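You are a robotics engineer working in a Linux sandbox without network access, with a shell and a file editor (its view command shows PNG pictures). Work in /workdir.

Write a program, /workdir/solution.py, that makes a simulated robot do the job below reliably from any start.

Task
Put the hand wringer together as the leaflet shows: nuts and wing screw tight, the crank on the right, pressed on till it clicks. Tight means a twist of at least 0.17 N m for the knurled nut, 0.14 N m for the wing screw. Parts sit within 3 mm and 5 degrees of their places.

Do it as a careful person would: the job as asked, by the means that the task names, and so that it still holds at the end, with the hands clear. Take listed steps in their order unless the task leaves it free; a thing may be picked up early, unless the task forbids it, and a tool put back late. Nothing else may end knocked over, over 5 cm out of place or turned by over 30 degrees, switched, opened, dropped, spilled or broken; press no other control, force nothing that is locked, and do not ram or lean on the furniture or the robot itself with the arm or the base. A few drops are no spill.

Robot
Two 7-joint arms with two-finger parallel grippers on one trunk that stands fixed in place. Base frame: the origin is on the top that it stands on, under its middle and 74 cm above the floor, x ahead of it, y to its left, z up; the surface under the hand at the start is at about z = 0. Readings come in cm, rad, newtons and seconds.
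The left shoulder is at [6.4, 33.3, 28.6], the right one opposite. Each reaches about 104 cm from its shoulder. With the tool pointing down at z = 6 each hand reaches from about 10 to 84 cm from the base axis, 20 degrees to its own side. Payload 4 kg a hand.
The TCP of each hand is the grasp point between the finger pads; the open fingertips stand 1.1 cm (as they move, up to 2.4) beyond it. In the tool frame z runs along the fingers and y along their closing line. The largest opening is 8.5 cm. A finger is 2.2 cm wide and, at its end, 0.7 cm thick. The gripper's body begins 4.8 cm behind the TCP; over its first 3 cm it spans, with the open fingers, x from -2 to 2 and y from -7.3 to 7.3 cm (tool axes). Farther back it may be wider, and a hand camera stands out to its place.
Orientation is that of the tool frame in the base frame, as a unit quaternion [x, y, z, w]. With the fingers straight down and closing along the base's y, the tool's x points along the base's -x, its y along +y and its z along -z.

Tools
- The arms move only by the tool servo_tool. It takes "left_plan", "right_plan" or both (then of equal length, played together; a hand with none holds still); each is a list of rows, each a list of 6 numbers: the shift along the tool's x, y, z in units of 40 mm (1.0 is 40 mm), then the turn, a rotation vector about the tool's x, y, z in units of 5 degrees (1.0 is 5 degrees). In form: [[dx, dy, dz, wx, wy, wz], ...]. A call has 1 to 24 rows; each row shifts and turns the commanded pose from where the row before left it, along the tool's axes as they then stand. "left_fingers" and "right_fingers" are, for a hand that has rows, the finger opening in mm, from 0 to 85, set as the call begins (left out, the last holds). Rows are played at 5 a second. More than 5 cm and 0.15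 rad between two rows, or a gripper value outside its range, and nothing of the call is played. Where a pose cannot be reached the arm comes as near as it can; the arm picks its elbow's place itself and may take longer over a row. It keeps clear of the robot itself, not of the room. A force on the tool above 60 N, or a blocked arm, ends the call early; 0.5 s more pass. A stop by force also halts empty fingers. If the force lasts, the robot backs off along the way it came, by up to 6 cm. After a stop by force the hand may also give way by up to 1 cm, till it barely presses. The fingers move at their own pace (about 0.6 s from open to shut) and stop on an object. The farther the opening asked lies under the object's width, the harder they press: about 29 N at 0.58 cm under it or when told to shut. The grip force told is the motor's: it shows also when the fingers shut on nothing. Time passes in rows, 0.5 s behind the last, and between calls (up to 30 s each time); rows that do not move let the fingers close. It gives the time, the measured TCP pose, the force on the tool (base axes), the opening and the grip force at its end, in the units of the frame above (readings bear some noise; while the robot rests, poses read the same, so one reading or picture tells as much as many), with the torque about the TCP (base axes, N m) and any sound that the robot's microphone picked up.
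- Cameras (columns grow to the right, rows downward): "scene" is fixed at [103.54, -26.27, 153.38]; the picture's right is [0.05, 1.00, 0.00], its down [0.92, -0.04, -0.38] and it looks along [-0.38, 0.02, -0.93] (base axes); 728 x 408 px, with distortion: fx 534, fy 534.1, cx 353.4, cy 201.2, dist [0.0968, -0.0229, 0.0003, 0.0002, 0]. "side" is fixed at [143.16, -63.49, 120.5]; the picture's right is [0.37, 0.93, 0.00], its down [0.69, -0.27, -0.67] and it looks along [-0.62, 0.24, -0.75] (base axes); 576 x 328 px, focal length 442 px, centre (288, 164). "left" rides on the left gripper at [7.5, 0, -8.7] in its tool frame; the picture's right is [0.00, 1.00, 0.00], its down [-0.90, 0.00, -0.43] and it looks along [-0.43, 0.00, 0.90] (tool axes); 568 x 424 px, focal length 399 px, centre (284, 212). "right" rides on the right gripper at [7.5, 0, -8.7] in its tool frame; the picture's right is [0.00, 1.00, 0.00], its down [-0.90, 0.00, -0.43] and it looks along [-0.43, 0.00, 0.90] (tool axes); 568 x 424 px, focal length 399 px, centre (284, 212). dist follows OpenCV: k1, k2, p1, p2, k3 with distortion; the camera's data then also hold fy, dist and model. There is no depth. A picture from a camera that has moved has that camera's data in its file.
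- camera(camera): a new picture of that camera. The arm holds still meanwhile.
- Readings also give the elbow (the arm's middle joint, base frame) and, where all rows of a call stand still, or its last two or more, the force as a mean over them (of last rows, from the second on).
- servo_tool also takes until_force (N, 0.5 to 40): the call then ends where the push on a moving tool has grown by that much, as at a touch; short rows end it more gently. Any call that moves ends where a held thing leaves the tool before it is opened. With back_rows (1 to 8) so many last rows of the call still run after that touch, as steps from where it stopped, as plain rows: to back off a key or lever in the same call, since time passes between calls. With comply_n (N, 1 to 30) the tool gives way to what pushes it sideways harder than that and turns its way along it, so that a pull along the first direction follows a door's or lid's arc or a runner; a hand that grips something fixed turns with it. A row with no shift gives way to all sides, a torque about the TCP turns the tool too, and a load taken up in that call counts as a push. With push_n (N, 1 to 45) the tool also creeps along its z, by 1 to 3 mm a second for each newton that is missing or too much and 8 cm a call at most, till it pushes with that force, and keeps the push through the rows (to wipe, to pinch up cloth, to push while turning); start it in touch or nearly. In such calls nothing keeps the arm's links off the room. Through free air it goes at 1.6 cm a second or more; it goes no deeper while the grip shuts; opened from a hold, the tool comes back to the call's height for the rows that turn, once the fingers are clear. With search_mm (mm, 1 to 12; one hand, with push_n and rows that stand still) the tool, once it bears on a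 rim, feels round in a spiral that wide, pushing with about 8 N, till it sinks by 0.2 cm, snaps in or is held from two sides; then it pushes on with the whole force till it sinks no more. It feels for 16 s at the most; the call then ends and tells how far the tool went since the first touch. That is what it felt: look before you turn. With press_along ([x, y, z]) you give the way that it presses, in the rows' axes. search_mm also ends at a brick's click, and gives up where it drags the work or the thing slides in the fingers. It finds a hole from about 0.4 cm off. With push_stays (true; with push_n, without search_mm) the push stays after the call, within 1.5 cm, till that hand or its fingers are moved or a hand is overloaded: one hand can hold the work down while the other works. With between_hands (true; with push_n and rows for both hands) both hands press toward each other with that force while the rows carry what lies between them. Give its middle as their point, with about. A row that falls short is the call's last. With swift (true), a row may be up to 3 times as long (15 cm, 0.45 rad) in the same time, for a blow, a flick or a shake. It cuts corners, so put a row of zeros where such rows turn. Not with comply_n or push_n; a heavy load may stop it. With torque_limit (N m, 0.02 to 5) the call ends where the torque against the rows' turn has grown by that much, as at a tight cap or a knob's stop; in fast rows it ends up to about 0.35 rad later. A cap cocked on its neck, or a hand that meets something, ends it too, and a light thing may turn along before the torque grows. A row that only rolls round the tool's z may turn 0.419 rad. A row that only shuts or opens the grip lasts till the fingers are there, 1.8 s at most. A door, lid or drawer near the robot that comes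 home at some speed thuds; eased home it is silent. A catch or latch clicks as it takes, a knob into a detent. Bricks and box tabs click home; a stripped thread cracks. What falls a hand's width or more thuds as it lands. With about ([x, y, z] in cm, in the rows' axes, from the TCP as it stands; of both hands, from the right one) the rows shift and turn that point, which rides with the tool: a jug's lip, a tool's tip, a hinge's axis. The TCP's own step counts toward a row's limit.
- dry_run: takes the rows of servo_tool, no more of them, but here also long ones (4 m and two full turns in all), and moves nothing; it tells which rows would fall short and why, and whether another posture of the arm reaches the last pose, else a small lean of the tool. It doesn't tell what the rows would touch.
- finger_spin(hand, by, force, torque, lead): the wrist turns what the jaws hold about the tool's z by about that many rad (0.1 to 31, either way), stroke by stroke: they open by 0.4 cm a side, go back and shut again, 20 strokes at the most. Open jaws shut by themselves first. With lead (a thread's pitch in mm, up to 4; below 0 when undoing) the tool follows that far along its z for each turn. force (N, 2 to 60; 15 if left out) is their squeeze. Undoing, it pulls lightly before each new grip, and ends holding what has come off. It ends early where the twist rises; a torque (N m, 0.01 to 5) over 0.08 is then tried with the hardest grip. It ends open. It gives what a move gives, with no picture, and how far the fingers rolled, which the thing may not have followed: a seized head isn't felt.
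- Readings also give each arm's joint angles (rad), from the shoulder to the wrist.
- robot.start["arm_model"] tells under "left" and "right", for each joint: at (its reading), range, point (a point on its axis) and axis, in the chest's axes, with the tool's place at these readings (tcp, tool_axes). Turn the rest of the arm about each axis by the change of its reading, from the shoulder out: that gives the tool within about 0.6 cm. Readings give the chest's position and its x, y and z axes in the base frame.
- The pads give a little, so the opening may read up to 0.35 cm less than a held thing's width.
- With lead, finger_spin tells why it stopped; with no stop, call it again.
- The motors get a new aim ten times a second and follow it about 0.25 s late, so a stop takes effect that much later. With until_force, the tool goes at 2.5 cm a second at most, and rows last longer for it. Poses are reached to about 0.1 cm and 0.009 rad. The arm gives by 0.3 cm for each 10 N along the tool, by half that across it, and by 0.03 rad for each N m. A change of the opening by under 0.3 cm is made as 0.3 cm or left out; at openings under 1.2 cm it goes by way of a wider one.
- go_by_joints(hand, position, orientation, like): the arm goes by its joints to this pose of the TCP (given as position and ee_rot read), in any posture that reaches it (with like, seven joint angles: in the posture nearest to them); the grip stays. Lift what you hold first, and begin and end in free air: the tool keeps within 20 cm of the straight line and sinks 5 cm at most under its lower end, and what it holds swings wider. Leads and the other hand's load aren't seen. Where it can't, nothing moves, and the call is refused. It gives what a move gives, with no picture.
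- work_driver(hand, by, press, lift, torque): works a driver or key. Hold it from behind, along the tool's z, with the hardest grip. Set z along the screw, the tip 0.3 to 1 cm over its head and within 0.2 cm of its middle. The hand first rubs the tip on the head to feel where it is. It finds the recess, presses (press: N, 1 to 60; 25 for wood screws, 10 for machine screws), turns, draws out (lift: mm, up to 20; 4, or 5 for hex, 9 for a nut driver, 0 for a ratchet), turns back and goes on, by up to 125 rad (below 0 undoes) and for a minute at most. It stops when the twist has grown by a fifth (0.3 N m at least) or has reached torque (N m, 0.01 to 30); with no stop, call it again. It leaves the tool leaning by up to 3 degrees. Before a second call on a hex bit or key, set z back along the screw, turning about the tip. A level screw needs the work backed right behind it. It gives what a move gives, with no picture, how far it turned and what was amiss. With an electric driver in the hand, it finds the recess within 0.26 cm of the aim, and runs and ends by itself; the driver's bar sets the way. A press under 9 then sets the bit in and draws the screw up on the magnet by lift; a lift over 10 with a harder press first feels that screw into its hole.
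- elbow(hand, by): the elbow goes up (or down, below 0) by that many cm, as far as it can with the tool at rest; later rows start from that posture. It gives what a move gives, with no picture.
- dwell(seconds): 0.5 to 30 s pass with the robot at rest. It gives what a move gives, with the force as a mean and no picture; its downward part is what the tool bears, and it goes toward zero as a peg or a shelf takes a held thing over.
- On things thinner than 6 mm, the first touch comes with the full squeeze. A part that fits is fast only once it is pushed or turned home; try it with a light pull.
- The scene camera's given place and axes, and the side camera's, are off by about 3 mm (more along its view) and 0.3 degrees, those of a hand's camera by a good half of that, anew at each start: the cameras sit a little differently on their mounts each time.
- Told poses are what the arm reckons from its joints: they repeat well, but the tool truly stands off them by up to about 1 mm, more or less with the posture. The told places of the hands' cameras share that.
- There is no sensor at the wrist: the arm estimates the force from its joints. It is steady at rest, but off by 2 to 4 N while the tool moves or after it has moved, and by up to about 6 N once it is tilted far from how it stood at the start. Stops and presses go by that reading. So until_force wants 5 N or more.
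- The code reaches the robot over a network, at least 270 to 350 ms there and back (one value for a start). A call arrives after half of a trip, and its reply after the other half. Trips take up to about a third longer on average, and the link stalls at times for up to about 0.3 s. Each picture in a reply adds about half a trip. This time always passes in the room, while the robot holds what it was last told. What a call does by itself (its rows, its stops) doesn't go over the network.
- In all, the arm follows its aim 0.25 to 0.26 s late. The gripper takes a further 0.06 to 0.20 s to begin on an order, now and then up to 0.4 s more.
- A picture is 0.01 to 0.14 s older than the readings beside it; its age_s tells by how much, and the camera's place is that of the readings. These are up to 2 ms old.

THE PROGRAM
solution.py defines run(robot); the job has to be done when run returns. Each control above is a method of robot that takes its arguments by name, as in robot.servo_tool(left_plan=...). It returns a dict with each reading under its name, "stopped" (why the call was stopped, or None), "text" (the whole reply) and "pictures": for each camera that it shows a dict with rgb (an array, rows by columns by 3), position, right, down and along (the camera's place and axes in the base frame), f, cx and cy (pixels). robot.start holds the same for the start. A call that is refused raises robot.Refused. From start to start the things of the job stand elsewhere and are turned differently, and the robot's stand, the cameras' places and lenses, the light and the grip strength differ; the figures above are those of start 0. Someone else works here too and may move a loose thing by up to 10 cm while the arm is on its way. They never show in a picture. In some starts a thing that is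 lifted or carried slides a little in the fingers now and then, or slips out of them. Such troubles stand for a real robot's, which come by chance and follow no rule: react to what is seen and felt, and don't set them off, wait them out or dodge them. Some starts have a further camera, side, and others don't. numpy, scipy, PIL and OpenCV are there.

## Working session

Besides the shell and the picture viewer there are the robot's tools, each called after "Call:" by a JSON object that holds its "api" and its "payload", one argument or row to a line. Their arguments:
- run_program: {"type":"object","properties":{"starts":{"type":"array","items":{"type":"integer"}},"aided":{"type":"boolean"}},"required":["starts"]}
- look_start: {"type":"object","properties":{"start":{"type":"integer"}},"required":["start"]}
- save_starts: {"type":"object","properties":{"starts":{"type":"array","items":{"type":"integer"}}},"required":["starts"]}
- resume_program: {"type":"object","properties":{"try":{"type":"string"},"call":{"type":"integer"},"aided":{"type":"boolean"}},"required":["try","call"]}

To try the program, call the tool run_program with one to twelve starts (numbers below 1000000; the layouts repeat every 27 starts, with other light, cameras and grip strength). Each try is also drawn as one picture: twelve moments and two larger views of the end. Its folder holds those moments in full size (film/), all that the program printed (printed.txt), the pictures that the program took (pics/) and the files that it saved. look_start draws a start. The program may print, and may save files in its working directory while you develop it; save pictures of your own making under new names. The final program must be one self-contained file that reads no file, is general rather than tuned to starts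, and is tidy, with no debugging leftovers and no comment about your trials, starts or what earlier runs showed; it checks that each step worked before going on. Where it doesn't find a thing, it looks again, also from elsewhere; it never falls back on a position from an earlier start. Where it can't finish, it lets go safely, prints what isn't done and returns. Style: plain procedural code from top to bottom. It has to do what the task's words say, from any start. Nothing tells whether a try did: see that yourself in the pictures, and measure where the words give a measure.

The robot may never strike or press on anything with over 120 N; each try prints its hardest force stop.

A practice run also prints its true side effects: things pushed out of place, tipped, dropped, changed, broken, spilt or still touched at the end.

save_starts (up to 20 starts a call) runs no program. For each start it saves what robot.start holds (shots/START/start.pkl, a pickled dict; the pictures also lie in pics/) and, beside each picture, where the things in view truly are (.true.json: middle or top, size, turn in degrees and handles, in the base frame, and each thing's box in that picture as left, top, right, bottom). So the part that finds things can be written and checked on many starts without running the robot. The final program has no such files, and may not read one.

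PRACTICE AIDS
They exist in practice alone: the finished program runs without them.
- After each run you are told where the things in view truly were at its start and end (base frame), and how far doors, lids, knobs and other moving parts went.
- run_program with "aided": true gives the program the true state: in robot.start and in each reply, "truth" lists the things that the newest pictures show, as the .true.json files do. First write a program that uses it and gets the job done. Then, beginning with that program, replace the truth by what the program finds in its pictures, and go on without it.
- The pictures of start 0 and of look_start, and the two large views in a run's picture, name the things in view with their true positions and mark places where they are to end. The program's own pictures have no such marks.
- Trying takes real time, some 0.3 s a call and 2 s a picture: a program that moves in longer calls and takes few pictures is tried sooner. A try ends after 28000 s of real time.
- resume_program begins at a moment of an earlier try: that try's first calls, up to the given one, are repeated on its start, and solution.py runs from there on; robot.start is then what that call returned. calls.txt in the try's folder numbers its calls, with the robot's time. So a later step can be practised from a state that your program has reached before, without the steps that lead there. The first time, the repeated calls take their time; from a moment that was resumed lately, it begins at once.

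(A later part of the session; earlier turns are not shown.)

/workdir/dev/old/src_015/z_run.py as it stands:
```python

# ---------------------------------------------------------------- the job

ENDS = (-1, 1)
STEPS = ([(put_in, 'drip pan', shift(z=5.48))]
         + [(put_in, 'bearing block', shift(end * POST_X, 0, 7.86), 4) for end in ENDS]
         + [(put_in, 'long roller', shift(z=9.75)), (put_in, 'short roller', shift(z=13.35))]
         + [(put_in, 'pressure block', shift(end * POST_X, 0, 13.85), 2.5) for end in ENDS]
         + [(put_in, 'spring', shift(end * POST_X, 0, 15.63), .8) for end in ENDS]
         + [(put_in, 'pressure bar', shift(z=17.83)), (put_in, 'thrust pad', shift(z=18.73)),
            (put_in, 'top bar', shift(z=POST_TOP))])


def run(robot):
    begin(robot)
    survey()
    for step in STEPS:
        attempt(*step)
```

```bash
cd /workdir && cat src/d_moving.py
```

```text
# ---------------------------------------------------------------- the robot

# What the program knows: the last reply, where the cameras sit, what the hands hold, and the things.
W = Record(robot=None, reply=None, shoulder={}, mount={}, held={}, missed=[], things=[], frame=None, clicked=False)


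def other_hand(hand):
    return HANDS[1 - HANDS.index(hand)]


def tool(hand):
    return pose(W.reply[hand + '_position'], Rotation.from_quat(W.reply[hand + '_ee_rot']).as_matrix())


def width(hand):
    return W.reply[hand + '_width']


def call(control, **arguments):
    W.reply = {**W.reply, **getattr(W.robot, control)(**arguments)}
    W.clicked = W.clicked or bool(re.search(r'heard:.*(snap|click)', W.reply['text']))
    return W.reply


def arm_bodies(hand):
    joints = [W.shoulder[hand] * (1, 1, 0), W.shoulder[hand], np.array(W.reply[hand + '_elbow']),
              apply(tool(hand), (0, 0, -WRIST))]
    return [(LIMB, pose(start + unit(end - start) * along) @ aligned(end - start))
            for start, end in zip(joints, joints[1:]) for along in np.linspace(0, np.linalg.norm(end - start) - 12, 3)]


def robot_bodies():
    return [(TRUNK, np.eye(4))] + [body for hand in HANDS for body in arm_bodies(hand) + [hand_at(width(hand), tool(hand))]]


def named(name):
    return next(thing for thing in W.things if thing.name == name)


def body_of(thing):
    return thing.sort.form, thing.T


def bodies(*but):
    """The things whose places are known."""
    return [body_of(thing) for thing in W.things if thing.T is not None and not thing.astray and not any(thing is one for one in but)]


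def obstacles(hand, *but):
    far = other_hand(hand)
    return (bodies(W.held[hand], *but) + [(TRUNK, np.eye(4)), hand_at(width(far), tool(far))]
            + arm_bodies(far) + arm_bodies(hand)[:3])


def picture(camera):
    shot = call('camera', camera=camera)['pictures'][camera]
    view = view_of(shot, robot_bodies())
    view.camera = camera
    if camera in HANDS:
        view.tool = view.T @ inv(CAMERA)
        view.T = view.tool @ W.mount[camera]
    return view


def posture(hand, T):
    """For these tool poses, with the elbow up: the wrist, its distance from the shoulder, and the way the forearm points."""
    wrist = T[..., :3, 3] - WRIST * T[..., :3, 2]
    line = unit(wrist - W.shoulder[hand])
    length = dot(line, wrist - W.shoulder[hand])
    cosine = np.clip((FOREARM ** 2 + length ** 2 - UPPER_ARM ** 2) / (2 * FOREARM * length), -1, 1)
    return wrist, length, line * cosine - unit((0, 0, 1) - line * line[..., 2:]) * np.sqrt(1 - cosine ** 2)


def off_walls(hand, T, swivel=16):
    """Whether the wrist and the elbow, also if it swivels, keep off the walls behind the wringer and the robot."""
    wrist, _, forearm = posture(hand, T)
    line = unit(wrist - W.shoulder[hand])
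    along = line * dot(line, forearm)
    joints = [wrist - FOREARM * (along + np.cos(angle) * (forearm - along) + np.sin(angle) * np.cross(line, forearm))
              for angle in np.radians([-swivel, 0, swivel])]
    return (apply(inv(W.frame.T), joints + [wrist])[..., :2] < (90, 39)).all((0, -1))


def raise_elbow(hand):
    """The elbow lags when the arm swings round; this brings it back over the line from shoulder to wrist."""
    wrist, _, forearm = posture(hand, tool(hand))
    if np.linalg.norm(wrist - FOREARM * forearm - W.reply[hand + '_elbow']) > 5:
        call('elbow', hand=hand, by=30)


def reaches(hand, T):
    """Whether the arm takes these tool poses at ease and has not missed them before."""
    x, z = T[..., :3, 0], T[..., :3, 2]
    wrist, length, forearm = posture(hand, T)
    bend = dot(forearm, z)
    downward = dot(unit(z - forearm * bend), unit(forearm * forearm[..., 2:] - (0, 0, 1)))
    easy = ((25.5 < length) & (length < 72.7) & (-.41 < bend) & (bend < .96) & (downward > -.3)
            & (dot(unit(forearm - z * bend), x) > -.87) & (dot(wrist[..., :2], wrist[..., :2]) > 10.5 ** 2))[..., 0]
    easy = easy & off_walls(hand, T)
    for which, missed in W.missed:
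        if which == hand:
            easy = easy & (np.abs((T - missed) * (1, 1, 1, .05)).max((-2, -1)) > .14)
    return easy


def twisted(hand, T):
    """How far round the wrist is rolled in these tool poses, from 0 to 1."""
    return (1 - dot(unit(T[..., :2, 3] - W.shoulder[hand][:2]), unit(T[..., :2, 0]))[..., 0]) / 2


def to_polar(hand, T):
    """A tool pose as azimuth about the arm's base, radius, height, lean (two angles) and roll."""
    offset = T[:2, 3] - W.shoulder[hand][:2]
    local = turn(z=-bearing_of(offset)) @ T
    lean = aligned(-local[:3, 2])
    return np.r_[bearing_of(offset), np.linalg.norm(offset), T[2, 3], steps_of(lean)[3:5],
                 bearing_of((inv(lean) @ local)[:3, 0])]


def from_polar(hand, place):
    azimuth, radius, height, lean_x, lean_y, roll = place
    return (shift(*W.shoulder[hand][:2]) @ turn(z=azimuth) @ shift(radius, 0, height) @ turn(lean_x, lean_y)
            @ turn(z=roll) @ DOWN)


def straight(start, end, step=3.5):
    """The poses of a straight move, a row apart."""
    change = steps_of(inv(start) @ end)
    count = int(max(np.linalg.norm(change[:3]) / step, np.linalg.norm(change[3:]) / min(8, 5 * step)) + .999) or 1
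    return [start @ twist(change * (i + 1) / count) for i in range(count)]


def swung(hand, start, end, step=4.4):
    """The poses of a move round the arm's own base, between two polar places."""
    change = np.abs(end - start)
    length = np.linalg.norm([np.radians(change[0]) * max(start[1], end[1]), change[1], change[2]])
    count = int(max(length / step, (abs(end[0] - start[0] + end[5] - start[5]) + change[3] + change[4]
                                   + change[0] * np.radians(np.abs(np.r_[start[3:5], end[3:5]]).max())) / 8)) + 1
    return [from_polar(hand, start + (end - start) * (i + 1) / count) for i in range(count)]


def rows_of(start, path):
    return [(steps_of(inv(A) @ B) / (4, 4, 4, 5, 5, 5)).tolist() for A, B in zip([start] + path, path)]


def can_follow(hand, path):
    some = [path[i] for i in sorted(set(np.linspace(len(path) - 1, 0, 24).round().astype(int)))]
    try:
        return 'fall short' not in W.robot.dry_run(**{hand + '_plan': rows_of(tool(hand), some)})['text']
    except W.robot.Refused:
        return False


def follow_load(hand):
    """Keeps track of the held thing; raises Mishap if it has left the fingers."""
    thing = W.held[hand]
    if thing:
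        thing.T = tool(hand) @ thing.grip
        if width(hand) < thing.width - .45 or 'left the tool' in str(W.reply['stopped']):
            thing.grip, thing.astray, W.held[hand] = None, True, None
            raise Mishap(f'the {thing.name} has slipped out of the fingers')


def play(hand, path, opening=None, **options):
    """Moves the tool through the poses, ending with a short row. True if it got to the last."""
    if opening is not None:
        options[hand + '_fingers'] = float(np.clip(opening * 10, 0, 85))
    back = steps_of(inv(path[-1]) @ ([tool(hand)] + path)[-2])
    size = max(np.linalg.norm(back[:3]) / .25, np.linalg.norm(back[3:]) / 1.3)
    if size > 1.9:
        path = path[:-1] + [path[-1] @ twist(back / size), path[-1]]
    rows = rows_of(tool(hand), path)
    for first in range(0, len(path), 24):
        reply = call('servo_tool', **{hand + '_plan': rows[first:first + 24]}, **options)
        follow_load(hand)
        distance, angle = apart(tool(hand), path[first:first + 24][-1])
        if reply['stopped'] or distance > 1 or angle > 3:
            return False
    return True


def move(hand, T, step=3.5, **options):
    return play(hand, straight(tool(hand), T, step), **options)


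def lift(hand, by, step=2):
    return move(hand, shift(z=by) @ tool(hand), step)


def clearance(T, opening, others, load=None, enough=1.):
    """The room that the hand, and the (shape, grip) that it carries, have at this pose."""
    moving = [hand_at(opening, T)] + ([(load[0], T @ load[1])] if load else [])
    return min(min(gap(body, others, enough), apply(body[1], body[0].corners)[:, 2].min() + .2) for body in moving)


def fall_risk(hand, places):
    """What a way through these polar places costs with a load: it is better low, beside the frame and off the table's edge."""
    azimuth, radius, z = np.concatenate([np.linspace(a, b, 8) for a, b in zip(places, places[1:])])[:, :3].T
    spots = np.c_[radius * np.cos(np.radians(azimuth)), radius * np.sin(np.radians(azimuth)), z] + W.shoulder[hand] * (1, 1, 0)
    x, y, z = apply(inv(W.frame.T), spots[1:]).T
    over = (np.abs(x) < 18) & (np.abs(y) < 10)
    return np.linalg.norm(np.diff(spots, axis=0), axis=1) @ (z / 4 + 4 * over + np.maximum(z / 3 - 22 - y, 0) ** 2)


def routes(hand, goal, opening):
    """Free ways for the hand from where it is to the goal: plain ones, low before high, and then winding ones."""
    held, ends = W.held[hand], (tool(hand), goal)
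    load, others = held and (held.sort.form, held.grip), obstacles(hand)
    rooms = [clearance(T, opening, others, load, 1.5) - .1 for T in ends]
    if rooms[1] < 0:
        return
    start, end = (to_polar(hand, T) for T in ends)
    chance, tried = np.random.default_rng(0), {}

    def roomy(T):
        need = min([1.3] + [room + .05 * apart(T, one)[0] for room, one in zip(rooms, ends)])
        return (need < 1.3 or off_walls(hand, T)) and clearance(T, opening, others, load, need) >= need

    def free(a, b):
        if (*a, *b) not in tried:
            shares = chance.permutation(np.linspace(0, 1, 2 * len(swung(hand, a, b)) + 2)[1:])
            tried[(*a, *b)] = all(roomy(from_polar(hand, a + (b - a) * share)) for share in shares)
        return tried[(*a, *b)]

    def through(places):
        legs = [swung(hand, a, b, 2.8 if held else 4.4) for a, b in zip(places, places[1:]) if np.abs(a - b).max() > .01]
        return [T for leg in legs for T in leg + leg[-1:]][:-1] or [goal]

    def raised(place, height):
        higher = [np.r_[place[0], place[1] + pull, max(height, place[2]), place[3:]]
                  for pull in sorted(np.arange(-21, 21.5, 1.5), key=abs)]
        return next((one for one in higher if reaches(hand, from_polar(hand, one))), place)

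    plain, corners = [[start, end]], box(range(-36, 45, 8), (-17, -12, -5, 4, 12, 16), (0,)) if held else []
    for height in (1, 10, 13, 16, 20, 28, 34, 40):
        first, last = raised(start, height), raised(end, height)
        plain.append([start, first, last, end])
        for corner in corners if height < 28 else ():
            corner = apply(W.frame.T, corner) + (0, 0, (first[2] + last[2]) / 2)
            before, after = (np.linalg.norm(corner - T[:3, 3]) for T in ends)
            place = np.r_[to_polar(hand, pose(corner) @ DOWN)[:3], (after * start + before * end)[3:] / (before + after)]
            plain.append([start, first, place, last, end])
    for places in sorted(plain, key=lambda places: fall_risk(hand, places) + 5 * len(places)) if held else plain:
        if (len(places) < 5 or reaches(hand, from_polar(hand, places[2]))) and all(map(free, places, places[1:])):
            yield through(places)
    trees = [[start]], [[end]]
    for trial in range(600):
        tree, facing_tree = trees[trial % 2], trees[1 - trial % 2]
        stem = tree[chance.integers(len(tree))]
        place = stem[-1] + chance.uniform() * ((0, 0, 16, 0, 0, 0) + chance.normal(size=6) * (10, 7, 8, 12, 12, 35))
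        if place[2] < 48 and abs(place[5]) < 170 and reaches(hand, from_polar(hand, place)) and free(stem[-1], place):
            tree.append(stem + [place])
            other = max(facing_tree, key=lambda way: way[-1][2] + 15 * chance.uniform())
            if free(place, other[-1]):
                yield through((tree[-1] + other[::-1])[::1 - 2 * (trial % 2)])


def travel(hand, goal, opening=None, beyond=()):
    """Takes the hand to the goal through free air, if it can also go on from there to the poses beyond.

    Near a wall it goes in short stages, and minds the elbow before each."""
    raise_elbow(hand)
    ways = itertools.islice(routes(hand, goal, max(width(hand), opening or 0)), 3)
    path = next((path for path in ways if can_follow(hand, path + list(beyond))), None)
    while path:
        count = max(4, np.argmin(np.r_[off_walls(hand, np.array(path), 45), False]))
        if not play(hand, path[:count], opening):
            lift(hand, 2)
            break
        path = path[count:]
        raise_elbow(hand)
        if not path:
            return True
    W.missed.append((hand, goal))
    return False


PARKED = {'right': (-40, 29, 42, 0, 0, 0), 'left': (-5, 36, 38, 0, 0, 0)}


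def unfold(hand):
    """Parks an arm in its plain posture, from high in the air."""
    goal, model = from_polar(hand, PARKED[hand]), W.model[hand]
    like = [np.radians(PARKED[hand][0]) * np.sign(model['axis'][0][2]), 0, 0, 1.5, 0, 1.6, 0]
    call('go_by_joints', hand=hand, position=goal[:3, 3].tolist(), like=like,
         orientation=Rotation.from_matrix(goal[:3, :3]).as_quat().tolist())


def park(hand):
    """Takes an arm out of the way; if the other one hems it in, that one first."""
    for rise in (0, 4, 6):
        for which in (hand, other_hand(hand)):
            goal = from_polar(which, PARKED[which])
            if apart(tool(which), goal)[0] < 1 or (not rise or lift(which, rise)) and travel(which, goal):
                if which == hand:
                    return
    raise Stuck(f'the {hand} arm finds no way back')


def crossed(hand, T):
    """Whether the arm would lie across the other one at this tool pose, as seen from above."""
    lines = [np.linspace((W.shoulder[which], wrist), (wrist, end[:3, 3]), 9).reshape(-1, 3)[:, :2]
             for which, end in ((hand, T), (other_hand(hand), tool(other_hand(hand)))) for wrist in [apply(end, (0, 0, -WRIST))]]
    return np.linalg.norm(lines[0][::2, None] - lines[1], axis=2).min() < 13


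def look(hand, points, distance, but=(), leans=(0, 20, 40), seen_from=(), keep_off=()):
    """Brings the hand's camera to where it sees the points best from a new side. True if it got there."""
    middle, others, far = (points.min(0) + points.max(0)) / 2, obstacles(hand) + list(keep_off), other_hand(hand)
    here, options, ranked = to_polar(hand, tool(hand)), [], []
    for lean in leans:
        for way, roll in itertools.product(range(0, 360, 45 if lean else 360), range(0, 360, 30)):
            T = pose(middle) @ turn(z=way) @ turn(y=lean) @ turn(z=roll - way) @ DOWN
            T = T @ pose(-apply(CAMERA, distance * unit((0, -.17, 1))))
            side = unit(apply(T, CAMERA[:3, 3]) - middle)
            if reaches(hand, T) and not crossed(hand, T) and all(side @ unit(eye - middle) < .87 for eye in seen_from):
                options.append((lean / 200 + abs(to_polar(hand, T)[5] - here[5]) / 1500, T))
    screens = bodies(*but) + [(TRUNK, np.eye(4)), hand_at(width(far), tool(far))] + arm_bodies(far) + arm_bodies(hand)[:3]
    for cost, T in sorted(options, key=lambda option: option[0]):
        if len(ranked) > 2 and cost > sorted(option[0] for option in ranked)[2]:
            break
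        if clearance(T, OPEN, others, enough=2) >= 2:
            lens = Record(T=T @ CAMERA, bodies=[hand_at(OPEN, T)], **W.lens)
            ranked.append((cost + 1 - in_sight(lens, points, screens).mean(), T))
    return any(travel(hand, T, OPEN) for _, T in sorted(ranked, key=lambda option: option[0])[:5])
```

```bash
cd /workdir && cat src/e_knowing.py src/f_planning.py
```

```text
# ---------------------------------------------------------------- finding the things

def add_thing(name, T=None):
    W.things.append(Record(name=name, sort=KINDS[name], T=T, fixed=not KINDS[name].holds, grip=None, astray=False,
                           askew=False, origin=None))
    return W.things[-1]


def calibrate(hand, shot):
    """Finds how the camera sits on its mount, from the open fingers' pads in its picture."""
    view, y = view_of(shot, []), width(hand) / 2
    pads = shape(mirrored([finger(y, y + .155, 1.09, 1.09), finger(y + .155, y + .665, 1.09)], 'y'), spacing=.12)
    x, inner = pads.points[:, 0], np.abs(pads.points[:, 1]) < y + .01
    keep = np.where(inner, (pads.points[:, 2] > -2.4) & (x < .8), x > .95)
    pads = Record(**{**vars(pads), **{name: getattr(pads, name)[keep] for name in ('points', 'tangents', 'ones', 'others', 'sharp')}})
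    view.T = CAMERA
    T = np.eye(4)
    for reach in (.45, .25):
        T = fit(pads, T, [view], (.17, .17, .25, .1, .1, .1), reach=reach, pivot=CAMERA)
    W.mount[hand] = inv(T) @ CAMERA
    W.lens = dict(focal=view.focal, centre=view.centre, size=view.size)


def begin(robot):
    W.robot, W.reply, W.model = robot, robot.start, robot.start['arm_model']
    W.things, W.missed, W.frame = [], [], None
    for hand in HANDS:
        W.shoulder[hand] = np.array([*W.model[hand]['point'][0][:2], 0]) + W.reply['chest position']
        W.held[hand] = None
        calibrate(hand, robot.start['pictures'][hand])


def patch(x, y, half_x, half_y):
    """Points on the table round a place given in the wringer's axes."""
    return apply(W.frame.T, box(np.linspace(x - half_x, x + half_x, 7), np.linspace(y - half_y, y + half_y, 5), (1.,)))


def middle_of(thing):
    return apply(thing.T, thing.sort.form.middle)


def search(thing, views, centre, span, rests=None, reach=.5, count=5):
    """The best place for a thing within span of the centre, and its support."""
    sort, others, best = thing.sort, bodies(thing), (0., None)
    for rest in rests or sort.ready:
        for T in candidates(sort, rest, views, centre, span, others, count):
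            for way in (0, 180) if sort.mark else (0,):
                score, in_view, found = settled(sort, T @ turn(z=way), views, others, reach)
                if sort.mark:
                    score *= .6 + .5 * support(sort.mark, found, views, others)[0]
                if score > best[0] and in_view > .6 and overlap((sort.form, found), others) < .12:
                    best = score, found
    return best


def find_frame(views):
    """Finds the wringer's frame and the leaflet, which stands behind it."""
    frame, leaflet = add_thing('frame'), add_thing('leaflet')
    score, frame.T = search(frame, views[-1:], (45, -15), 70, reach=1.2)
    if score < .3:
        score, frame.T = search(frame, views, (45, -15), 70, reach=1.2, count=10)
    if score < .2:
        raise Stuck('the frame is not to be seen')
    W.frame = frame
    find_leaflet(leaflet, views, W.frame.T[:2, 3], 55)
    if apply(inv(W.frame.T), middle_of(leaflet))[1] < 0:
        W.frame.T = W.frame.T @ turn(z=180)


def find_leaflet(leaflet, views, centre, span):
    others = bodies(leaflet)
    found = [settled(leaflet.sort, T, views, others, 2.5)
             for T in candidates(leaflet.sort, leaflet.sort.ready[0], views, centre, span, others, 10)]
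    found = [one for one in found if apply(inv(one[2]), W.frame.T[:3, 3])[1] < 0 and one[1] > .4]
    if not found:
        raise Stuck('the leaflet is not to be seen')
    leaflet.T = max(found, key=lambda one: one[0])[2]
    log('leaflet', max(found, key=lambda one: one[0])[:2], _loc(leaflet.T))


def nearer_hand(point):
    return min(HANDS, key=lambda hand: abs(np.linalg.norm((point - W.shoulder[hand])[:2]) - 45))


def look_round(places, distance, **options):
    """Pictures of the table at places in the wringer's axes, each by the hand that is better placed for it."""
    views, leaflet = [], W.things[1]
    for hand in HANDS:
        for place in places:
            points = patch(*place)
            x, y, _ = apply(inv(leaflet.T), points).T
            points = points[(y < -1) | (np.abs(x) > 23)]
            if len(points) > 3 and hand == nearer_hand(points.mean(0)):
                park(other_hand(hand))
                if look(hand, points, distance, [] if any(place[:2]) else [W.frame], **options):
                    views.append(picture(hand))
    return views


SURVEY = [(x, y, 16, 10) for x, y in ((0, 0), (0, 15), (-30, 6), (-30, -17), (0, -19), (30, -19), (32, 0), (32, 15))] \
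    + [(18, 12, 8, 6)]
ROUND_FRAME = [(x, y, 8, 4) for x in (-10, 10) for y in (-9, 9)] + [(x, 0, 4, 8) for x in (-19, 19)]


def possible(thing, T):
    """Whether a thing could lie so: over the table, borne by something, and not inside anything."""
    body, others = (thing.sort.form, T), bodies(thing)
    lowest = apply(T, thing.sort.form.corners)[:, 2].min()
    return lowest > -.5 and min(lowest, gap(body, others)) < .6 and overlap(body, others) < .15


def guesses(thing, views, centre, span):
    """Poses in which the views may show a thing within span of the centre, the likelier first."""
    sort, others = thing.sort, bodies(thing)
    found, spots = [search(thing, views, centre, span, [*sort.ready, *sort.rests], count=3 + span // 12)], []
    known = [body_of(one) for one in W.things if one.T is not None and not one.astray
             and one.sort.colour in (sort.colour, 'print', 'wood' if sort.colour in ('orange', 'brass') else None)]
    for view in views if sort.form.radius < 6 else ():
        for spot in patches(view, sort.colour, known, others):
            x, y, z = apply(inv(W.frame.T), spot)
            on_base = abs(x) < 17.2 and abs(y) < 9.2 and z < 5.6
            if abs(x) < 76 and -29 < y < 47 and not on_base and all(np.linalg.norm(spot - one) > 2 for one in spots):
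                spots.append(spot)
    for spot in sorted(spots, key=lambda spot: np.linalg.norm(spot - centre))[:4 + span // 8]:
        near = sorted((view for view in views if in_sight(view, spot[None], others)[0]),
                      key=lambda view: np.linalg.norm(view.T[:3, 3] - spot))
        if near:
            score, in_view, T = tumbled(sort, pose(spot - sort.form.middle), near[:3], others)
            found.append((score * min(1, in_view + .4) * (.9 if possible(thing, T) else .7), T))
    log('  guesses', thing.name, span, [(round(float(score), 2), apply(inv(W.frame.T) @ T, sort.form.middle).round(1).tolist()) for score, T in found if T is not None])
    return [T for score, T in sorted(found, key=lambda one: -one[0])
            if score > .3 and overlap((sort.form, T), others) < .5]


def inspect(thing, guess):
    """Looks closely, from three sides, whether a thing is near that pose, and how it lies."""
    sort, others, points, views = thing.sort, bodies(thing), apply(guess, thing.sort.form.inner), []
    hand = nearer_hand(points.mean(0))
    for hand in (hand, other_hand(hand)):
        while len(views) < 3:
            park(other_hand(hand))
            if not look(hand, points, 18 + 1.5 * sort.form.radius, [thing], (0, 20, 40, 55), [view.T[:3, 3] for view in views]):
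                break
            views.append(picture(hand))
        if len(views) > 1:
            break
    if not views:
        return False
    askew, in_view, T = tumbled(sort, guess, views, others)
    level, rest = search(thing, views, apply(T, sort.form.middle), 2.5, [*sort.ready, *sort.rests], .3, 3)
    log('  inspect', thing.name, len(views), 'askew', askew, in_view, _loc(T), 'level', level, rest is not None and _loc(rest))
    if level > max(.45, askew - .1):
        thing.T, thing.astray, thing.askew = rest, False, False
    elif askew > .45 and in_view > .25 and possible(thing, T):
        thing.T, thing.astray, thing.askew = T, False, True
    else:
        return False
    _truth([thing.name])
    return True


def try_out(thing, poses, tried):
    """Inspects the poses whose places have not been tried yet. True if the thing is at one of them."""
    for T in poses:
        spot = apply(T, thing.sort.form.middle)
        if all(np.linalg.norm(spot - one) > 1.5 for one in tried):
            tried.append(spot)
            if inspect(thing, T):
                return True
    return False


def find_again(thing, views):
    """Looks for a thing that is not where it was: from above, then further round, then about the frame."""
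    last, centre, thing.astray = thing.T, middle_of(thing), True
    x, y, _ = apply(inv(W.frame.T), centre)
    tried = []
    for places, span, leans in (([(x, y, 12, 12)], 15, (0, 20)),
                                ([(x + dx, y + dy, 12, 9) for dx in (-12, 12) for dy in (-9, 9)], 28, (0, 20, 40)),
                                (SURVEY, 80, (0, 20, 40)), (ROUND_FRAME, 30, (40, 55))):
        views = views + look_round(places, 36, leans=leans)
        tried = tried if span != 30 else []
        if try_out(thing, guesses(thing, views, centre, span)[:3] + [last] * (span > 15), tried):
            return
    raise Stuck(f'the {thing.name} is nowhere to be seen')


def take_stock(views):
    """Places the parts that the views show plainly, and then inspects the likely places of the others."""
    for closely in (False, True):
        for thing in [thing for thing in W.things if thing.T is None]:
            if closely:
                try_out(thing, guesses(thing, views, W.frame.T[:3, 3], 58)[:3], [])
            else:
                score, T = search(thing, views, W.frame.T[:2, 3], 58)
                log('found', thing.name, round(score, 2), _loc(T) if T is not None else None)
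                thing.T = T if score > .55 else None
            if thing.T is not None and thing.T[2, 3] > 2 and thing.name in STANDS:
                add_thing(STANDS[thing.name], shift(z=-thing.T[2, 3]) @ thing.T)


def survey():
    """Finds the frame and all the parts."""
    views = [view_of(shot, robot_bodies()) for shot in W.robot.start['pictures'].values()]
    for hand in ('left', 'right'):
        unfold(hand)
    views.append(picture('scene'))
    find_frame(views)
    close = look_round(SURVEY, 40)
    for reach in (1.2, .4):
        W.frame.T = settled(W.frame.sort, W.frame.T, [view for view in close if view.camera == 'right'], [], reach)[2]
    log('frame', _dv.fmt(W.frame.T))
    find_leaflet(W.things[1], views + close, W.things[1].T[:2, 3], 25)
    for name, sort in KINDS.items():
        for _ in range((name in PAIRS) + 1 if sort.holds else 0):
            add_thing(name)
    take_stock(close)
    if any(thing.T is None for thing in W.things):
        take_stock(close + look_round([(x + 5, y - 4, 12, 8) for x, y, _, _ in SURVEY], 32, leans=(20, 40)))
    missing = [thing.name for thing in W.things if thing.T is None]
    if missing:
        raise Stuck('not found: ' + ', '.join(missing))


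def check_round(thing, view):
    """Refits a thing and its neighbours to a close view. False if any of them had gone from its place."""
    gone = []
    for one in loose():
        if one is thing or gap(body_of(thing), [body_of(one)], 7) < 7:
            score, in_view, T = settled(one.sort, one.T, [view], bodies(one), slack=(.3, .3, .02, .1, .1, 3))
            log('  check', one.name, round(score, 2), round(in_view, 2), steps_of(inv(one.T) @ T).round(2))
            if score > .4 and (one is thing or in_view > .8):
                one.T = T
            elif score < (.4 if one is thing else .2) and in_view > (.2 if one is thing else .6):
                gone.append(one)
    for one in gone:
        find_again(one, [view])
    return not gone


# ---------------------------------------------------------------- choosing holds

UP = np.array([0., 0, 1])


def loose():
    return [thing for thing in W.things if not thing.fixed and thing.T is not None and thing.grip is None]


def alike(sort, T, turns=None):
    """The poses in which a part looks the same as in T."""
    return np.array([T @ turn(z=angle) for angle in np.arange(0, 360, 360 / (turns or sort.turns or 24))])


def standing_obstacles(thing):
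    return bodies(thing) + [(TRUNK, np.eye(4))] + arm_bodies('left')[:3] + arm_bodies('right')[:3]


def effort(hand, T, back):
    """What it costs the hand to come to these tool poses from so far back; infinite where it cannot."""
    able = ((T[..., 2, 2] < -.45) & (T[..., 2, :] @ (10, 0, -8.2, 1) > 1)
            & (np.linalg.norm(T[..., :2, 3] - W.shoulder[hand][:2], axis=-1) < 79) & reaches(hand, T) & reaches(hand, pose(back) @ T))
    stretch = np.maximum(posture(hand, pose(back) @ T)[1][..., 0] - 70, 0)
    return np.where(able, twisted(hand, T) + 3 * (1 + T[..., 2, 2]) + (hand == 'left') / 4 + stretch, np.inf)


def passes(T, way, distances, openings, others, margin):
    """Whether the hand has this much room at all those distances back from a pose, with each of the openings."""
    return all(clearance(pose(way * back) @ T, opening, others, enough=margin) >= margin
               for opening in openings for back in distances)


def jaw_room(T, wide, body, others, margin):
    """The opening, a little over the body's width, with which the hand can come down to the pose; or None."""
    return next((opening for opening in (wide + 1.4, wide + .8)
                 if passes(T, UP, (0, 1.5, 3, 5, 7), (opening, wide), others, margin)
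                 and passes(T, UP, (0, 1, 2, 4), [opening], [body], .1)), None)


def plans(thing, start, goal):
    """The ways to take a thing from start to the goal in one hold, the better ones first."""
    holds, others, options, rooms = thing.sort.holds, standing_obstacles(thing), [], {}
    takes, ends = start @ thing.sort.poses, goal.poses[:, None] @ thing.sort.poses
    costs = np.array([hold.cost if hold.seats or not goal.seat else np.inf for hold in holds])
    turning = np.array([[apart(start, T)[1] * min(thing.sort.form.radius, 10) / 1500] for T in goal.poses])
    for hand in HANDS:
        cost = costs + effort(hand, takes, 6 * UP) + effort(hand, ends, goal.hover * goal.way) + turning
        options += [(cost[i, k], hand, i, k) for i, k in np.argwhere(cost < np.inf)]
    for _, hand, i, k in sorted(options):
        wide, end = holds[k].width, tuple(ends[i, k].round(2).flat)
        if end not in rooms and rooms.get(k, True):
            rooms[end] = passes(ends[i, k], goal.way, np.linspace(goal.drop, goal.hover, 4), (wide + .8, wide), others, .12)
        if k not in rooms and rooms[end]:
            rooms[k] = jaw_room(takes[k], wide, (thing.sort.form, start), others, .3)
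        if rooms.get(k) and rooms[end]:
            yield Record(thing=thing, hand=hand, hold=holds[k], target=goal.poses[i], goal=goal)


def places(thing, rests):
    """Goals on the table for a thing that rests so: with room round them, in reach of both hands, and near it."""
    form, others, chosen = thing.sort.form, standing_obstacles(thing), []
    spots = [W.frame.T @ shift(x, y) for x in np.arange(-40, 44, 3.) for y in np.arange(-18, 15, 3.)]
    spots = [spot for spot in spots if all(31 < np.linalg.norm((spot[:3, 3] - W.shoulder[hand])[:2]) < 68 for hand in HANDS)]
    for spot in sorted(spots, key=lambda spot: apart(spot, thing.T)[0] / 15 - gap((PAD, spot), others, 7)):
        if len(chosen) < 6 and all(apart(spot, one)[0] > 8 for one in chosen):
            chosen.append(spot)
            for rest in rests:
                for yaw in range(0, 360 // (thing.sort.turns or 8) if rest[2, 2] > .99 else 360, 45):
                    T = spot @ turn(z=yaw) @ shift(*-apply(rest, form.middle)[:2]) @ rest
                    if gap((form, T), others, 1.5) >= 1.5 and apply(inv(W.frame.T) @ T, form.corners)[:, 1].min() > -24:
                        yield Record(poses=alike(thing.sort, T), way=UP, hover=3., drop=0., seat=False)


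def as_it_lies(thing):
    return [thing.T] if apply(thing.T, thing.sort.form.corners)[:, 2].min() < .15 else []


def relays(thing, goal):
    """The first of several holds that bring a thing to the goal: it is set upright, or before that on its side."""
    goals = [goal]
    for rests in (thing.sort.rests[:1], thing.sort.rests[1:], as_it_lies(thing)):
        useful = (place for place in places(thing, rests) if any(any(plans(thing, place.poses[0], one)) for one in goals))
        layer = []
        for place in itertools.islice(useful, 10):
            layer.append(place)
            yield from plans(thing, thing.T, place)
        goals = layer or goals


def clearings(thing):
    """Holds that take one of a thing's close neighbours out of the way."""
    gaps = [(gap(body_of(thing), [body_of(one)], 5), i) for i, one in enumerate(loose()) if one is not thing]
    for one in (loose()[i] for distance, i in sorted(gaps) if distance < 5):
        for place in itertools.islice(places(one, as_it_lies(one)), 6):
            yield from plans(one, one.T, place)
```

```bash
cd /workdir && cat src/g_handling.py src/z_run.py dev/x_a.py dev/hook.py dev/build.sh
```

```text
# ---------------------------------------------------------------- picking up and putting down

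def rest(hand, rows=3, **options):
    return play(hand, [tool(hand)] * rows, **options)


def ease(hand, T, way=UP):
    """Comes to a pose closely, from just short of it: the arm does not follow the very shortest moves."""
    return play(hand, straight(tool(hand), pose(.5 * way) @ T, 2) + [pose(.25 * way) @ T, T])


def feel(hand, T, force=7, step=.45):
    """Moves to the pose, or till the hand meets something. Returns how far short it stopped."""
    short = np.inf
    for _ in range(4):
        play(hand, straight(tool(hand), T, step), until_force=force)
        before, short = short, apart(tool(hand), T)[0]
        if short < .25 or short > before - .15:
            break
    return short


def push(hand, way, force, rows=10, **options):
    """Presses against the way with this force."""
    call('servo_tool', **{hand + '_plan': [[0] * 6] * rows}, push_n=force,
         press_along=(-way @ tool(hand)[:3, :3]).tolist(), **options)
    follow_load(hand)


def withdraw(hand, by=5):
    """Draws the hand back, upward or along its fingers, whichever leaves it more room."""
    others, ends = obstacles(hand), (shift(z=by) @ tool(hand), tool(hand) @ shift(z=-by))
    rooms = [sum(clearance(T, width(hand), others, enough=.3) for T in straight(tool(hand), end, by / 5.5)) for end in ends]
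    move(hand, ends[np.argmax(rooms)], 1.2)


def in_hand(hand, views, tool_pose, trust=.16):
    """Refits the held thing, which counts as having slid only if that fits better by trust. Returns its support."""
    follow_load(hand)
    thing = W.held[hand]
    form, others, pivot = thing.sort.form, bodies(thing), tool_pose @ shift(z=tips_of(thing.width) - .6)
    slack = (.07, 0, .06, 0, .15, 0) if len(views) > 1 else (.05, 0, .015, 0, .03, 0)
    fits = [fit(form, pivot @ shift(x) @ inv(pivot) @ tool_pose @ thing.grip, views, slack, others, .25, pivot)
            for x in ((0, -.3, .3) if form.radius > 8 and len(views) > 1 else (0,))]
    best = max(fits, key=lambda T: support(form, T, views, others, across=pivot[:3, 0])[0])
    score = steady = support(form, best, views, others)[0]
    for x, z, angle in [(0, 0, 0)] + list(itertools.product((-.5, .5), (0, .6), (-30 / form.radius, 30 / form.radius))):
        T = pivot @ shift(x, 0, z) @ turn(y=angle) @ inv(pivot) @ tool_pose @ thing.grip
        for reach in (.6, .25):
            T = fit(form, T, views, (.3, 0, .3, 0, 5, 0), others, reach, pivot)
        slid = support(form, T, views, others)[0]
        if slid > max(score, steady + trust):
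            best, score = T, slid
        if score > .68:
            break
    log('  in hand', len(views), steady, score, steps_of(inv(pivot) @ best @ inv(thing.grip) @ inv(tool_pose) @ pivot).round(2)[[0, 2, 4]])
    thing.grip = inv(tool_pose) @ best
    thing.T = tool(hand) @ thing.grip
    return score


def pick(plan):
    """Takes a thing up in the planned hold. False if the hand cannot get there."""
    thing, hand, hold = plan.thing, plan.hand, plan.hold
    park(other_hand(hand))
    hover = shift(z=6) @ thing.T @ hold.T
    if not travel(hand, hover, OPEN if thing.sort.form.radius > 5 else min(OPEN, hold.width + 3.5), [thing.T @ hold.T]):
        return False
    if not check_round(thing, picture(hand)):
        raise Mishap(f'something has been moved near the {thing.name}')
    goal = thing.T @ hold.T
    opening = jaw_room(goal, hold.width, body_of(thing), obstacles(hand, thing), .2)
    if not opening:
        W.missed.append((hand, hover))
        return False
    over = apply(thing.T, thing.sort.form.corners)[:, 2].max() + 1 - apply(goal, (0, 0, 2.4))[2]
    move(hand, shift(z=np.clip(over, 2.5, 5.5)) @ goal, 2, opening=opening)
    if feel(hand, goal) > .3:
        raise Mishap(f'the fingers met something over the {thing.name}')
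    rest(hand, opening=max(hold.width - .7, 0))
    if abs(width(hand) - hold.width + .1) > .4:
        rest(hand, opening=opening)
        thing.astray = True
        raise Mishap(f'the fingers did not close on the {thing.name}')
    rise = max(4, backing(thing.sort, thing.T, UP, bodies(thing), .25, 12) + 1.5)
    thing.grip = twist(steps_of(inv(tool(hand)) @ goal) * (1, 0, 1, 0, 1, 0)) @ inv(hold.T)
    thing.width, thing.origin, W.held[hand] = hold.width, thing.T, thing
    if feel(hand, shift(z=rise) @ goal, 20) > 1:
        let_go(hand)
        thing.astray = True
        raise Mishap(f'the {thing.name} does not come up')
    return True


def let_go(hand, wider=.8):
    thing, W.held[hand] = W.held[hand], None
    thing.grip = None
    rest(hand, opening=thing.width + wider)


def put_down(hand, targets=()):
    """Sets the held thing down: at one of the targets, where it came from, or on the table wherever there is room."""
    thing = W.held[hand]
    park(other_hand(hand))
    as_held = turn(z=-bearing_of(thing.T[:, 0])) @ pose(rotation=thing.T[:3, :3])
    rests = thing.sort.rests, [resting(thing.sort.form, *steps_of(as_held)[3:])]
    for target in itertools.chain(targets, [] if thing.askew else [thing.origin],
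                                  (T for some in rests for place in places(thing, some) for T in place.poses)):
        goal, hover = target @ inv(thing.grip), max(3, backing(thing.sort, target, UP, bodies(thing), .4, 5) + 1)
        if (effort(hand, goal, hover * UP) < np.inf and gap((thing.sort.form, target), [body_of(one) for one in loose()]) > .1
                and passes(goal, UP, (.2, 2), (thing.width + 1.2, thing.width), obstacles(hand), .1)
                and travel(hand, shift(z=hover) @ goal, beyond=[goal])):
            break
    else:
        raise Stuck(f'there is no room to put the {thing.name} down')
    in_hand(hand, [picture(hand)], tool(hand))
    goal = target @ inv(thing.grip)
    move(hand, shift(z=hover - 1.5) @ goal, 1.5)
    short = feel(hand, shift(z=-.3) @ goal, 5, .2)
    log('  put down', _loc(target), short)
    let_go(hand, 1.2)
    thing.T, thing.astray, thing.askew = target, short > .8, False
    withdraw(hand, 6)
    if thing.astray:
        raise Mishap(f'the {thing.name} has come down on something')


def fetch(name, goal):
    """Takes up a part of that name so that it can go to the goal, after setting it down elsewhere if need be."""
    for _ in range(25):
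        things = sorted((thing for thing in loose() if thing.name == name), key=lambda thing: apart(thing.T, goal.poses[0])[0])
        plan = next(itertools.chain(*[plans(thing, thing.T, goal) for thing in things if not thing.askew],
                                    *[relays(thing, goal) for thing in things], *map(clearings, things)), None)
        if not plan:
            break
        log('plan' if plan.goal is goal else 'relay', plan.thing.name, plan.hand, plan.hold.cost, _loc(plan.thing.T @ plan.hold.T))
        if pick(plan):
            if plan.goal is goal:
                return plan
            put_down(plan.hand, [plan.target])
    raise Stuck(f'the {name} cannot be taken up')




# ---------------------------------------------------------------- the job

def regroup():
    """After a mishap: sets down what the hands still hold, draws them clear and finds what has gone astray."""
    for hand in HANDS:
        if W.held[hand]:
            put_down(hand)
        elif clearance(tool(hand), width(hand), bodies(), enough=2.5) < 2.5:
            withdraw(hand)
    for thing in W.things:
        if thing.astray:
            find_again(thing, [])


def attempt(step, *arguments):
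    W.missed, trouble = [], None
    for _ in range(12):
        try:
            if trouble:
                regroup()
            return step(*arguments)
        except (Mishap, W.robot.Refused) as mishap:
            log('MISHAP', mishap)
            trouble = mishap
    raise Stuck(trouble)


ENDS = (-1, 1)
STEPS = ([(put_in, 'drip pan', shift(z=5.48))]
         + [(put_in, 'bearing block', shift(end * POST_X, 0, 7.86), 4) for end in ENDS]
         + [(put_in, 'long roller', shift(z=ROLLER_Z)), (put_in, 'short roller', shift(z=13.35))]
         + [(put_in, 'pressure block', shift(end * POST_X, 0, 13.78), 2.5) for end in ENDS]
         + [(put_in, 'spring', shift(end * POST_X, 0, 15.56), .6) for end in ENDS]
         + [(put_in, 'pressure bar', shift(z=17.76)), (put_in, 'thrust pad', shift(z=.9), 0., 'pressure bar'),
            (put_in, 'top bar', shift(z=POST_TOP))]
         + [(screw_nut, end) for end in ENDS] + [(screw_wings,)] + [(lay_board, side) for side in ENDS] + [(press_crank,)])


def clear_away(hand):
    """Leaves the hand empty and away from the work."""
    try:
        if W.held[hand]:
            put_down(hand)
    except (Stuck, Mishap):
        if W.held[hand]:
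            feel(hand, shift(z=-tool(hand)[2, 3]) @ tool(hand), 6)
            let_go(hand)
    if clearance(tool(hand), width(hand), bodies(), enough=2.5) < 2.5:
        withdraw(hand)
    park(hand)


def run(robot):
    begin(robot)
    try:
        survey()
        for step in STEPS:
            attempt(*step)
        print('The wringer is put together.')
    except (Stuck, robot.Refused) as trouble:
        print(f'Stopped: {trouble}. Not in place:', ', '.join(thing.name for thing in W.things if not thing.fixed) or 'all parts')
    for hand in sorted(HANDS, key=lambda hand: not W.held[hand]) if W.frame else ():
        try:
            clear_away(hand)
        except (Stuck, Mishap, robot.Refused) as trouble:
            print(f'The {hand} hand stays where it is: {trouble}.')
def _main(robot):
    import json
    cfg = json.load(open('/workdir/dev/cfg.json'))
    if robot.start['clock'] > 0:
        _restore(robot, f"/workdir/runs/{cfg['resume']}")
    else:
        begin(robot)
        survey()
        W.step = 0
    while W.step < min(len(STEPS), cfg.get('until', 99)):
        pickle.dump(_state(), open(f's{W.step}.pkl', 'wb'))
        log('=====', W.step, *STEPS[W.step][1:2], 'call', _n[0], 'clock', W.reply['clock'], f'cpu {time.process_time():.0f} wall {time.time() - _t0:.0f}')
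        attempt(*STEPS[W.step])
        W.step += 1
    pickle.dump(_state(), open(f's{W.step}.pkl', 'wb'))
    log('===== end', W.step, 'call', _n[0])
    for hand in HANDS: clear_away(hand)
    picture('scene'); _final()
def run(robot):
    import traceback
    try: _main(robot)
    except Exception as e:
        log('CRASH', ''.join(traceback.format_exc().splitlines(True)[-9:])); print(getattr(W, 'step', None), repr(e)[:100])

def _final():
    for t in W.reply.get('truth', []):
        log('END', t['name'], apply(inv(W.frame.T), t['centre']).round(2), t['tilt'], t['yaw'])
import json as _json
_cfg = _json.load(open('/workdir/dev/cfg.json'))
if _cfg.get('drop'):
    _rng = np.random.default_rng(int(time.time() * 1000) % 10**9)
    _drop = dict(rows=None, done=set())
    _pick, _play = pick, play
    def pick(plan):
        key = id(plan.thing)
        first = key not in _drop['done'] and plan.thing.name not in _cfg.get('spare', [])
        _drop['rows'] = _rng.integers(3, _cfg.get('rows', 45)) if first and _rng.uniform() < _cfg['drop'] else None
        _drop['done'].add(key)
        return _pick(plan)
    def play(hand, path, opening=None, **options):
        thing = W.held[hand]
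        if thing and _drop['rows'] is not None:
            if len(path) >= _drop['rows']:
                _play(hand, path[:_drop['rows']], opening, **options)
                _drop['rows'] = None
                log('INJECT', thing.name, apply(inv(W.frame.T), middle_of(thing)).round(1))
                call('servo_tool', **{hand + '_plan': [[0] * 6] * 3, hand + '_fingers': min(85, thing.width * 10 + 4)})
                thing.grip, thing.astray, W.held[hand] = None, True, None
                raise Mishap(f'the {thing.name} has slipped out of the fingers')
            _drop['rows'] -= len(path)
        return _play(hand, path, opening, **options)


# ======== dev hook
import sys, os, time, pickle
sys.path.insert(0, '/workdir/dev')
import dv as _dv
_me = sys.modules.get(__name__) or Record(**globals())
_log = open('log.txt', 'w', buffering=1)
_n = [0]
_t0 = time.time()
def log(*a):
    print(*[round(float(x), 2) if isinstance(x, (float, np.floating)) else x for x in a], file=_log)
def _loc(T):
    return _dv.fmt(inv(W.frame.T) @ T) if W.frame is not None and W.frame.T is not None else _dv.fmt(T)
class _Spy:
    def __init__(s, robot): s._r = robot
    def __getattr__(s, k):
        f = getattr(s._r, k)
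        if k in ('start', 'Refused'): return f
        def g(**a):
            _n[0] += 1
            short = {x: (len(y) if x.endswith('_plan') else y) for x, y in a.items() if x not in ('position', 'orientation', 'like')}
            try: r = f(**a)
            except s._r.Refused as e:
                log(f'#{_n[0]} {k} {short} REFUSED {e}'); raise
            extra = ' | '.join(l for l in r['text'].split('\n') if not l.startswith(('clock', 'left_', 'right_', 'chest')) and 'joints allow' not in l)
            h = a.get('hand') or ('left' if 'left_plan' in a else 'right' if 'right_plan' in a else None)
            if k == "camera": pass
            elif k == "dry_run":
                if 'fall short' in r['text']: log(f'#{_n[0]} dry {extra[:330]}')
            elif h:
                T = pose(r[h + '_position'], Rotation.from_quat(r[h + '_ee_rot']).as_matrix())
                log(f"#{_n[0]} {r['clock']} {k} {short} {_loc(T)} F{r[h + '_ft_force']} w{r[h + '_width']} g{r[h + '_finger_force']} {extra}")
            else: log(f'#{_n[0]} {k} {short} [{time.time() - _t0:.0f}s] {extra if k != "camera" else ""}')
            return r
        return g
_begin = begin
def begin(robot):
    _begin(_Spy(robot))
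_picture = picture
def picture(camera):
    v = _picture(camera); v.n = _n[0]; print(f'p{v.n}', end='', file=_log)
    shot = W.reply['pictures'][camera]
    _truth()
    pickle.dump(dict(reply={k: x for k, x in W.reply.items() if k != 'pictures'}, shot={k: x for k, x in shot.items() if k != 'rgb'}, state=_state(), camera=camera), open(f'v{v.n:03d}.pkl', 'wb'))
    return v
def _state():
    return dict(n=_n[0], shoulder=W.shoulder, mount=W.mount, model=W.model, lens=W.lens,
                extra={k: x for k, x in vars(W).items() if k not in ('robot', 'reply', 'shoulder', 'mount', 'model', 'lens', 'things', 'held', 'frame')},
                things=[{k: x for k, x in vars(t).items() if k != 'sort'} for t in W.things],
                held={h: next((i for i, t in enumerate(W.things) if t is W.held[h]), None) for h in HANDS})
def _restore(robot, path):
    s = pickle.load(open(path, 'rb')); s = s.get('state', s)
    W.robot, W.reply = _Spy(robot), robot.start; _n[0] = s['n']
    for k in ('shoulder', 'mount', 'model', 'lens'): setattr(W, k, s[k])
    for k, x in s['extra'].items(): setattr(W, k, x)
    W.things = [Record(sort=KINDS[t['name']], **{'askew': False, 'origin': None, **t}) for t in s['things']]
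    W.held = {h: None if i is None else W.things[i] for h, i in s['held'].items()}
    W.frame = next(t for t in W.things if t.name == 'frame')

_NAMES = {'coil spring': 'spring', 'hand crank': 'crank'}
def _truth(names=None):
    """logs truth minus belief for held things (frame axes)"""
    if not W.reply.get('truth') or W.frame is None or W.frame.T is None: return
    for thing in W.things:
        if thing.T is not None and (thing.grip is not None or names and thing.name in names):
            same = [t for t in W.reply['truth'] if _NAMES.get(t['name'], t['name']) == thing.name]
            if same:
                t = min(same, key=lambda t: np.linalg.norm(np.array(t['centre']) - middle_of(thing)))
                d = W.frame.T[:3, :3].T @ (np.array(t['centre']) - middle_of(thing))
                log(' TRUE', thing.name, apply(inv(W.frame.T), t['centre']).round(2), 'off', d.round(2), 'tilt', t['tilt'], 'yaw', t['yaw'])
#!/bin/bash
cd /workdir
cat src/[a-z]_*.py > dev/w.py
if [ "$1" = final ]; then cp dev/w.py solution.py; else cat dev/w.py dev/hook.py ${1:+dev/$1.py} > solution.py; fi
```

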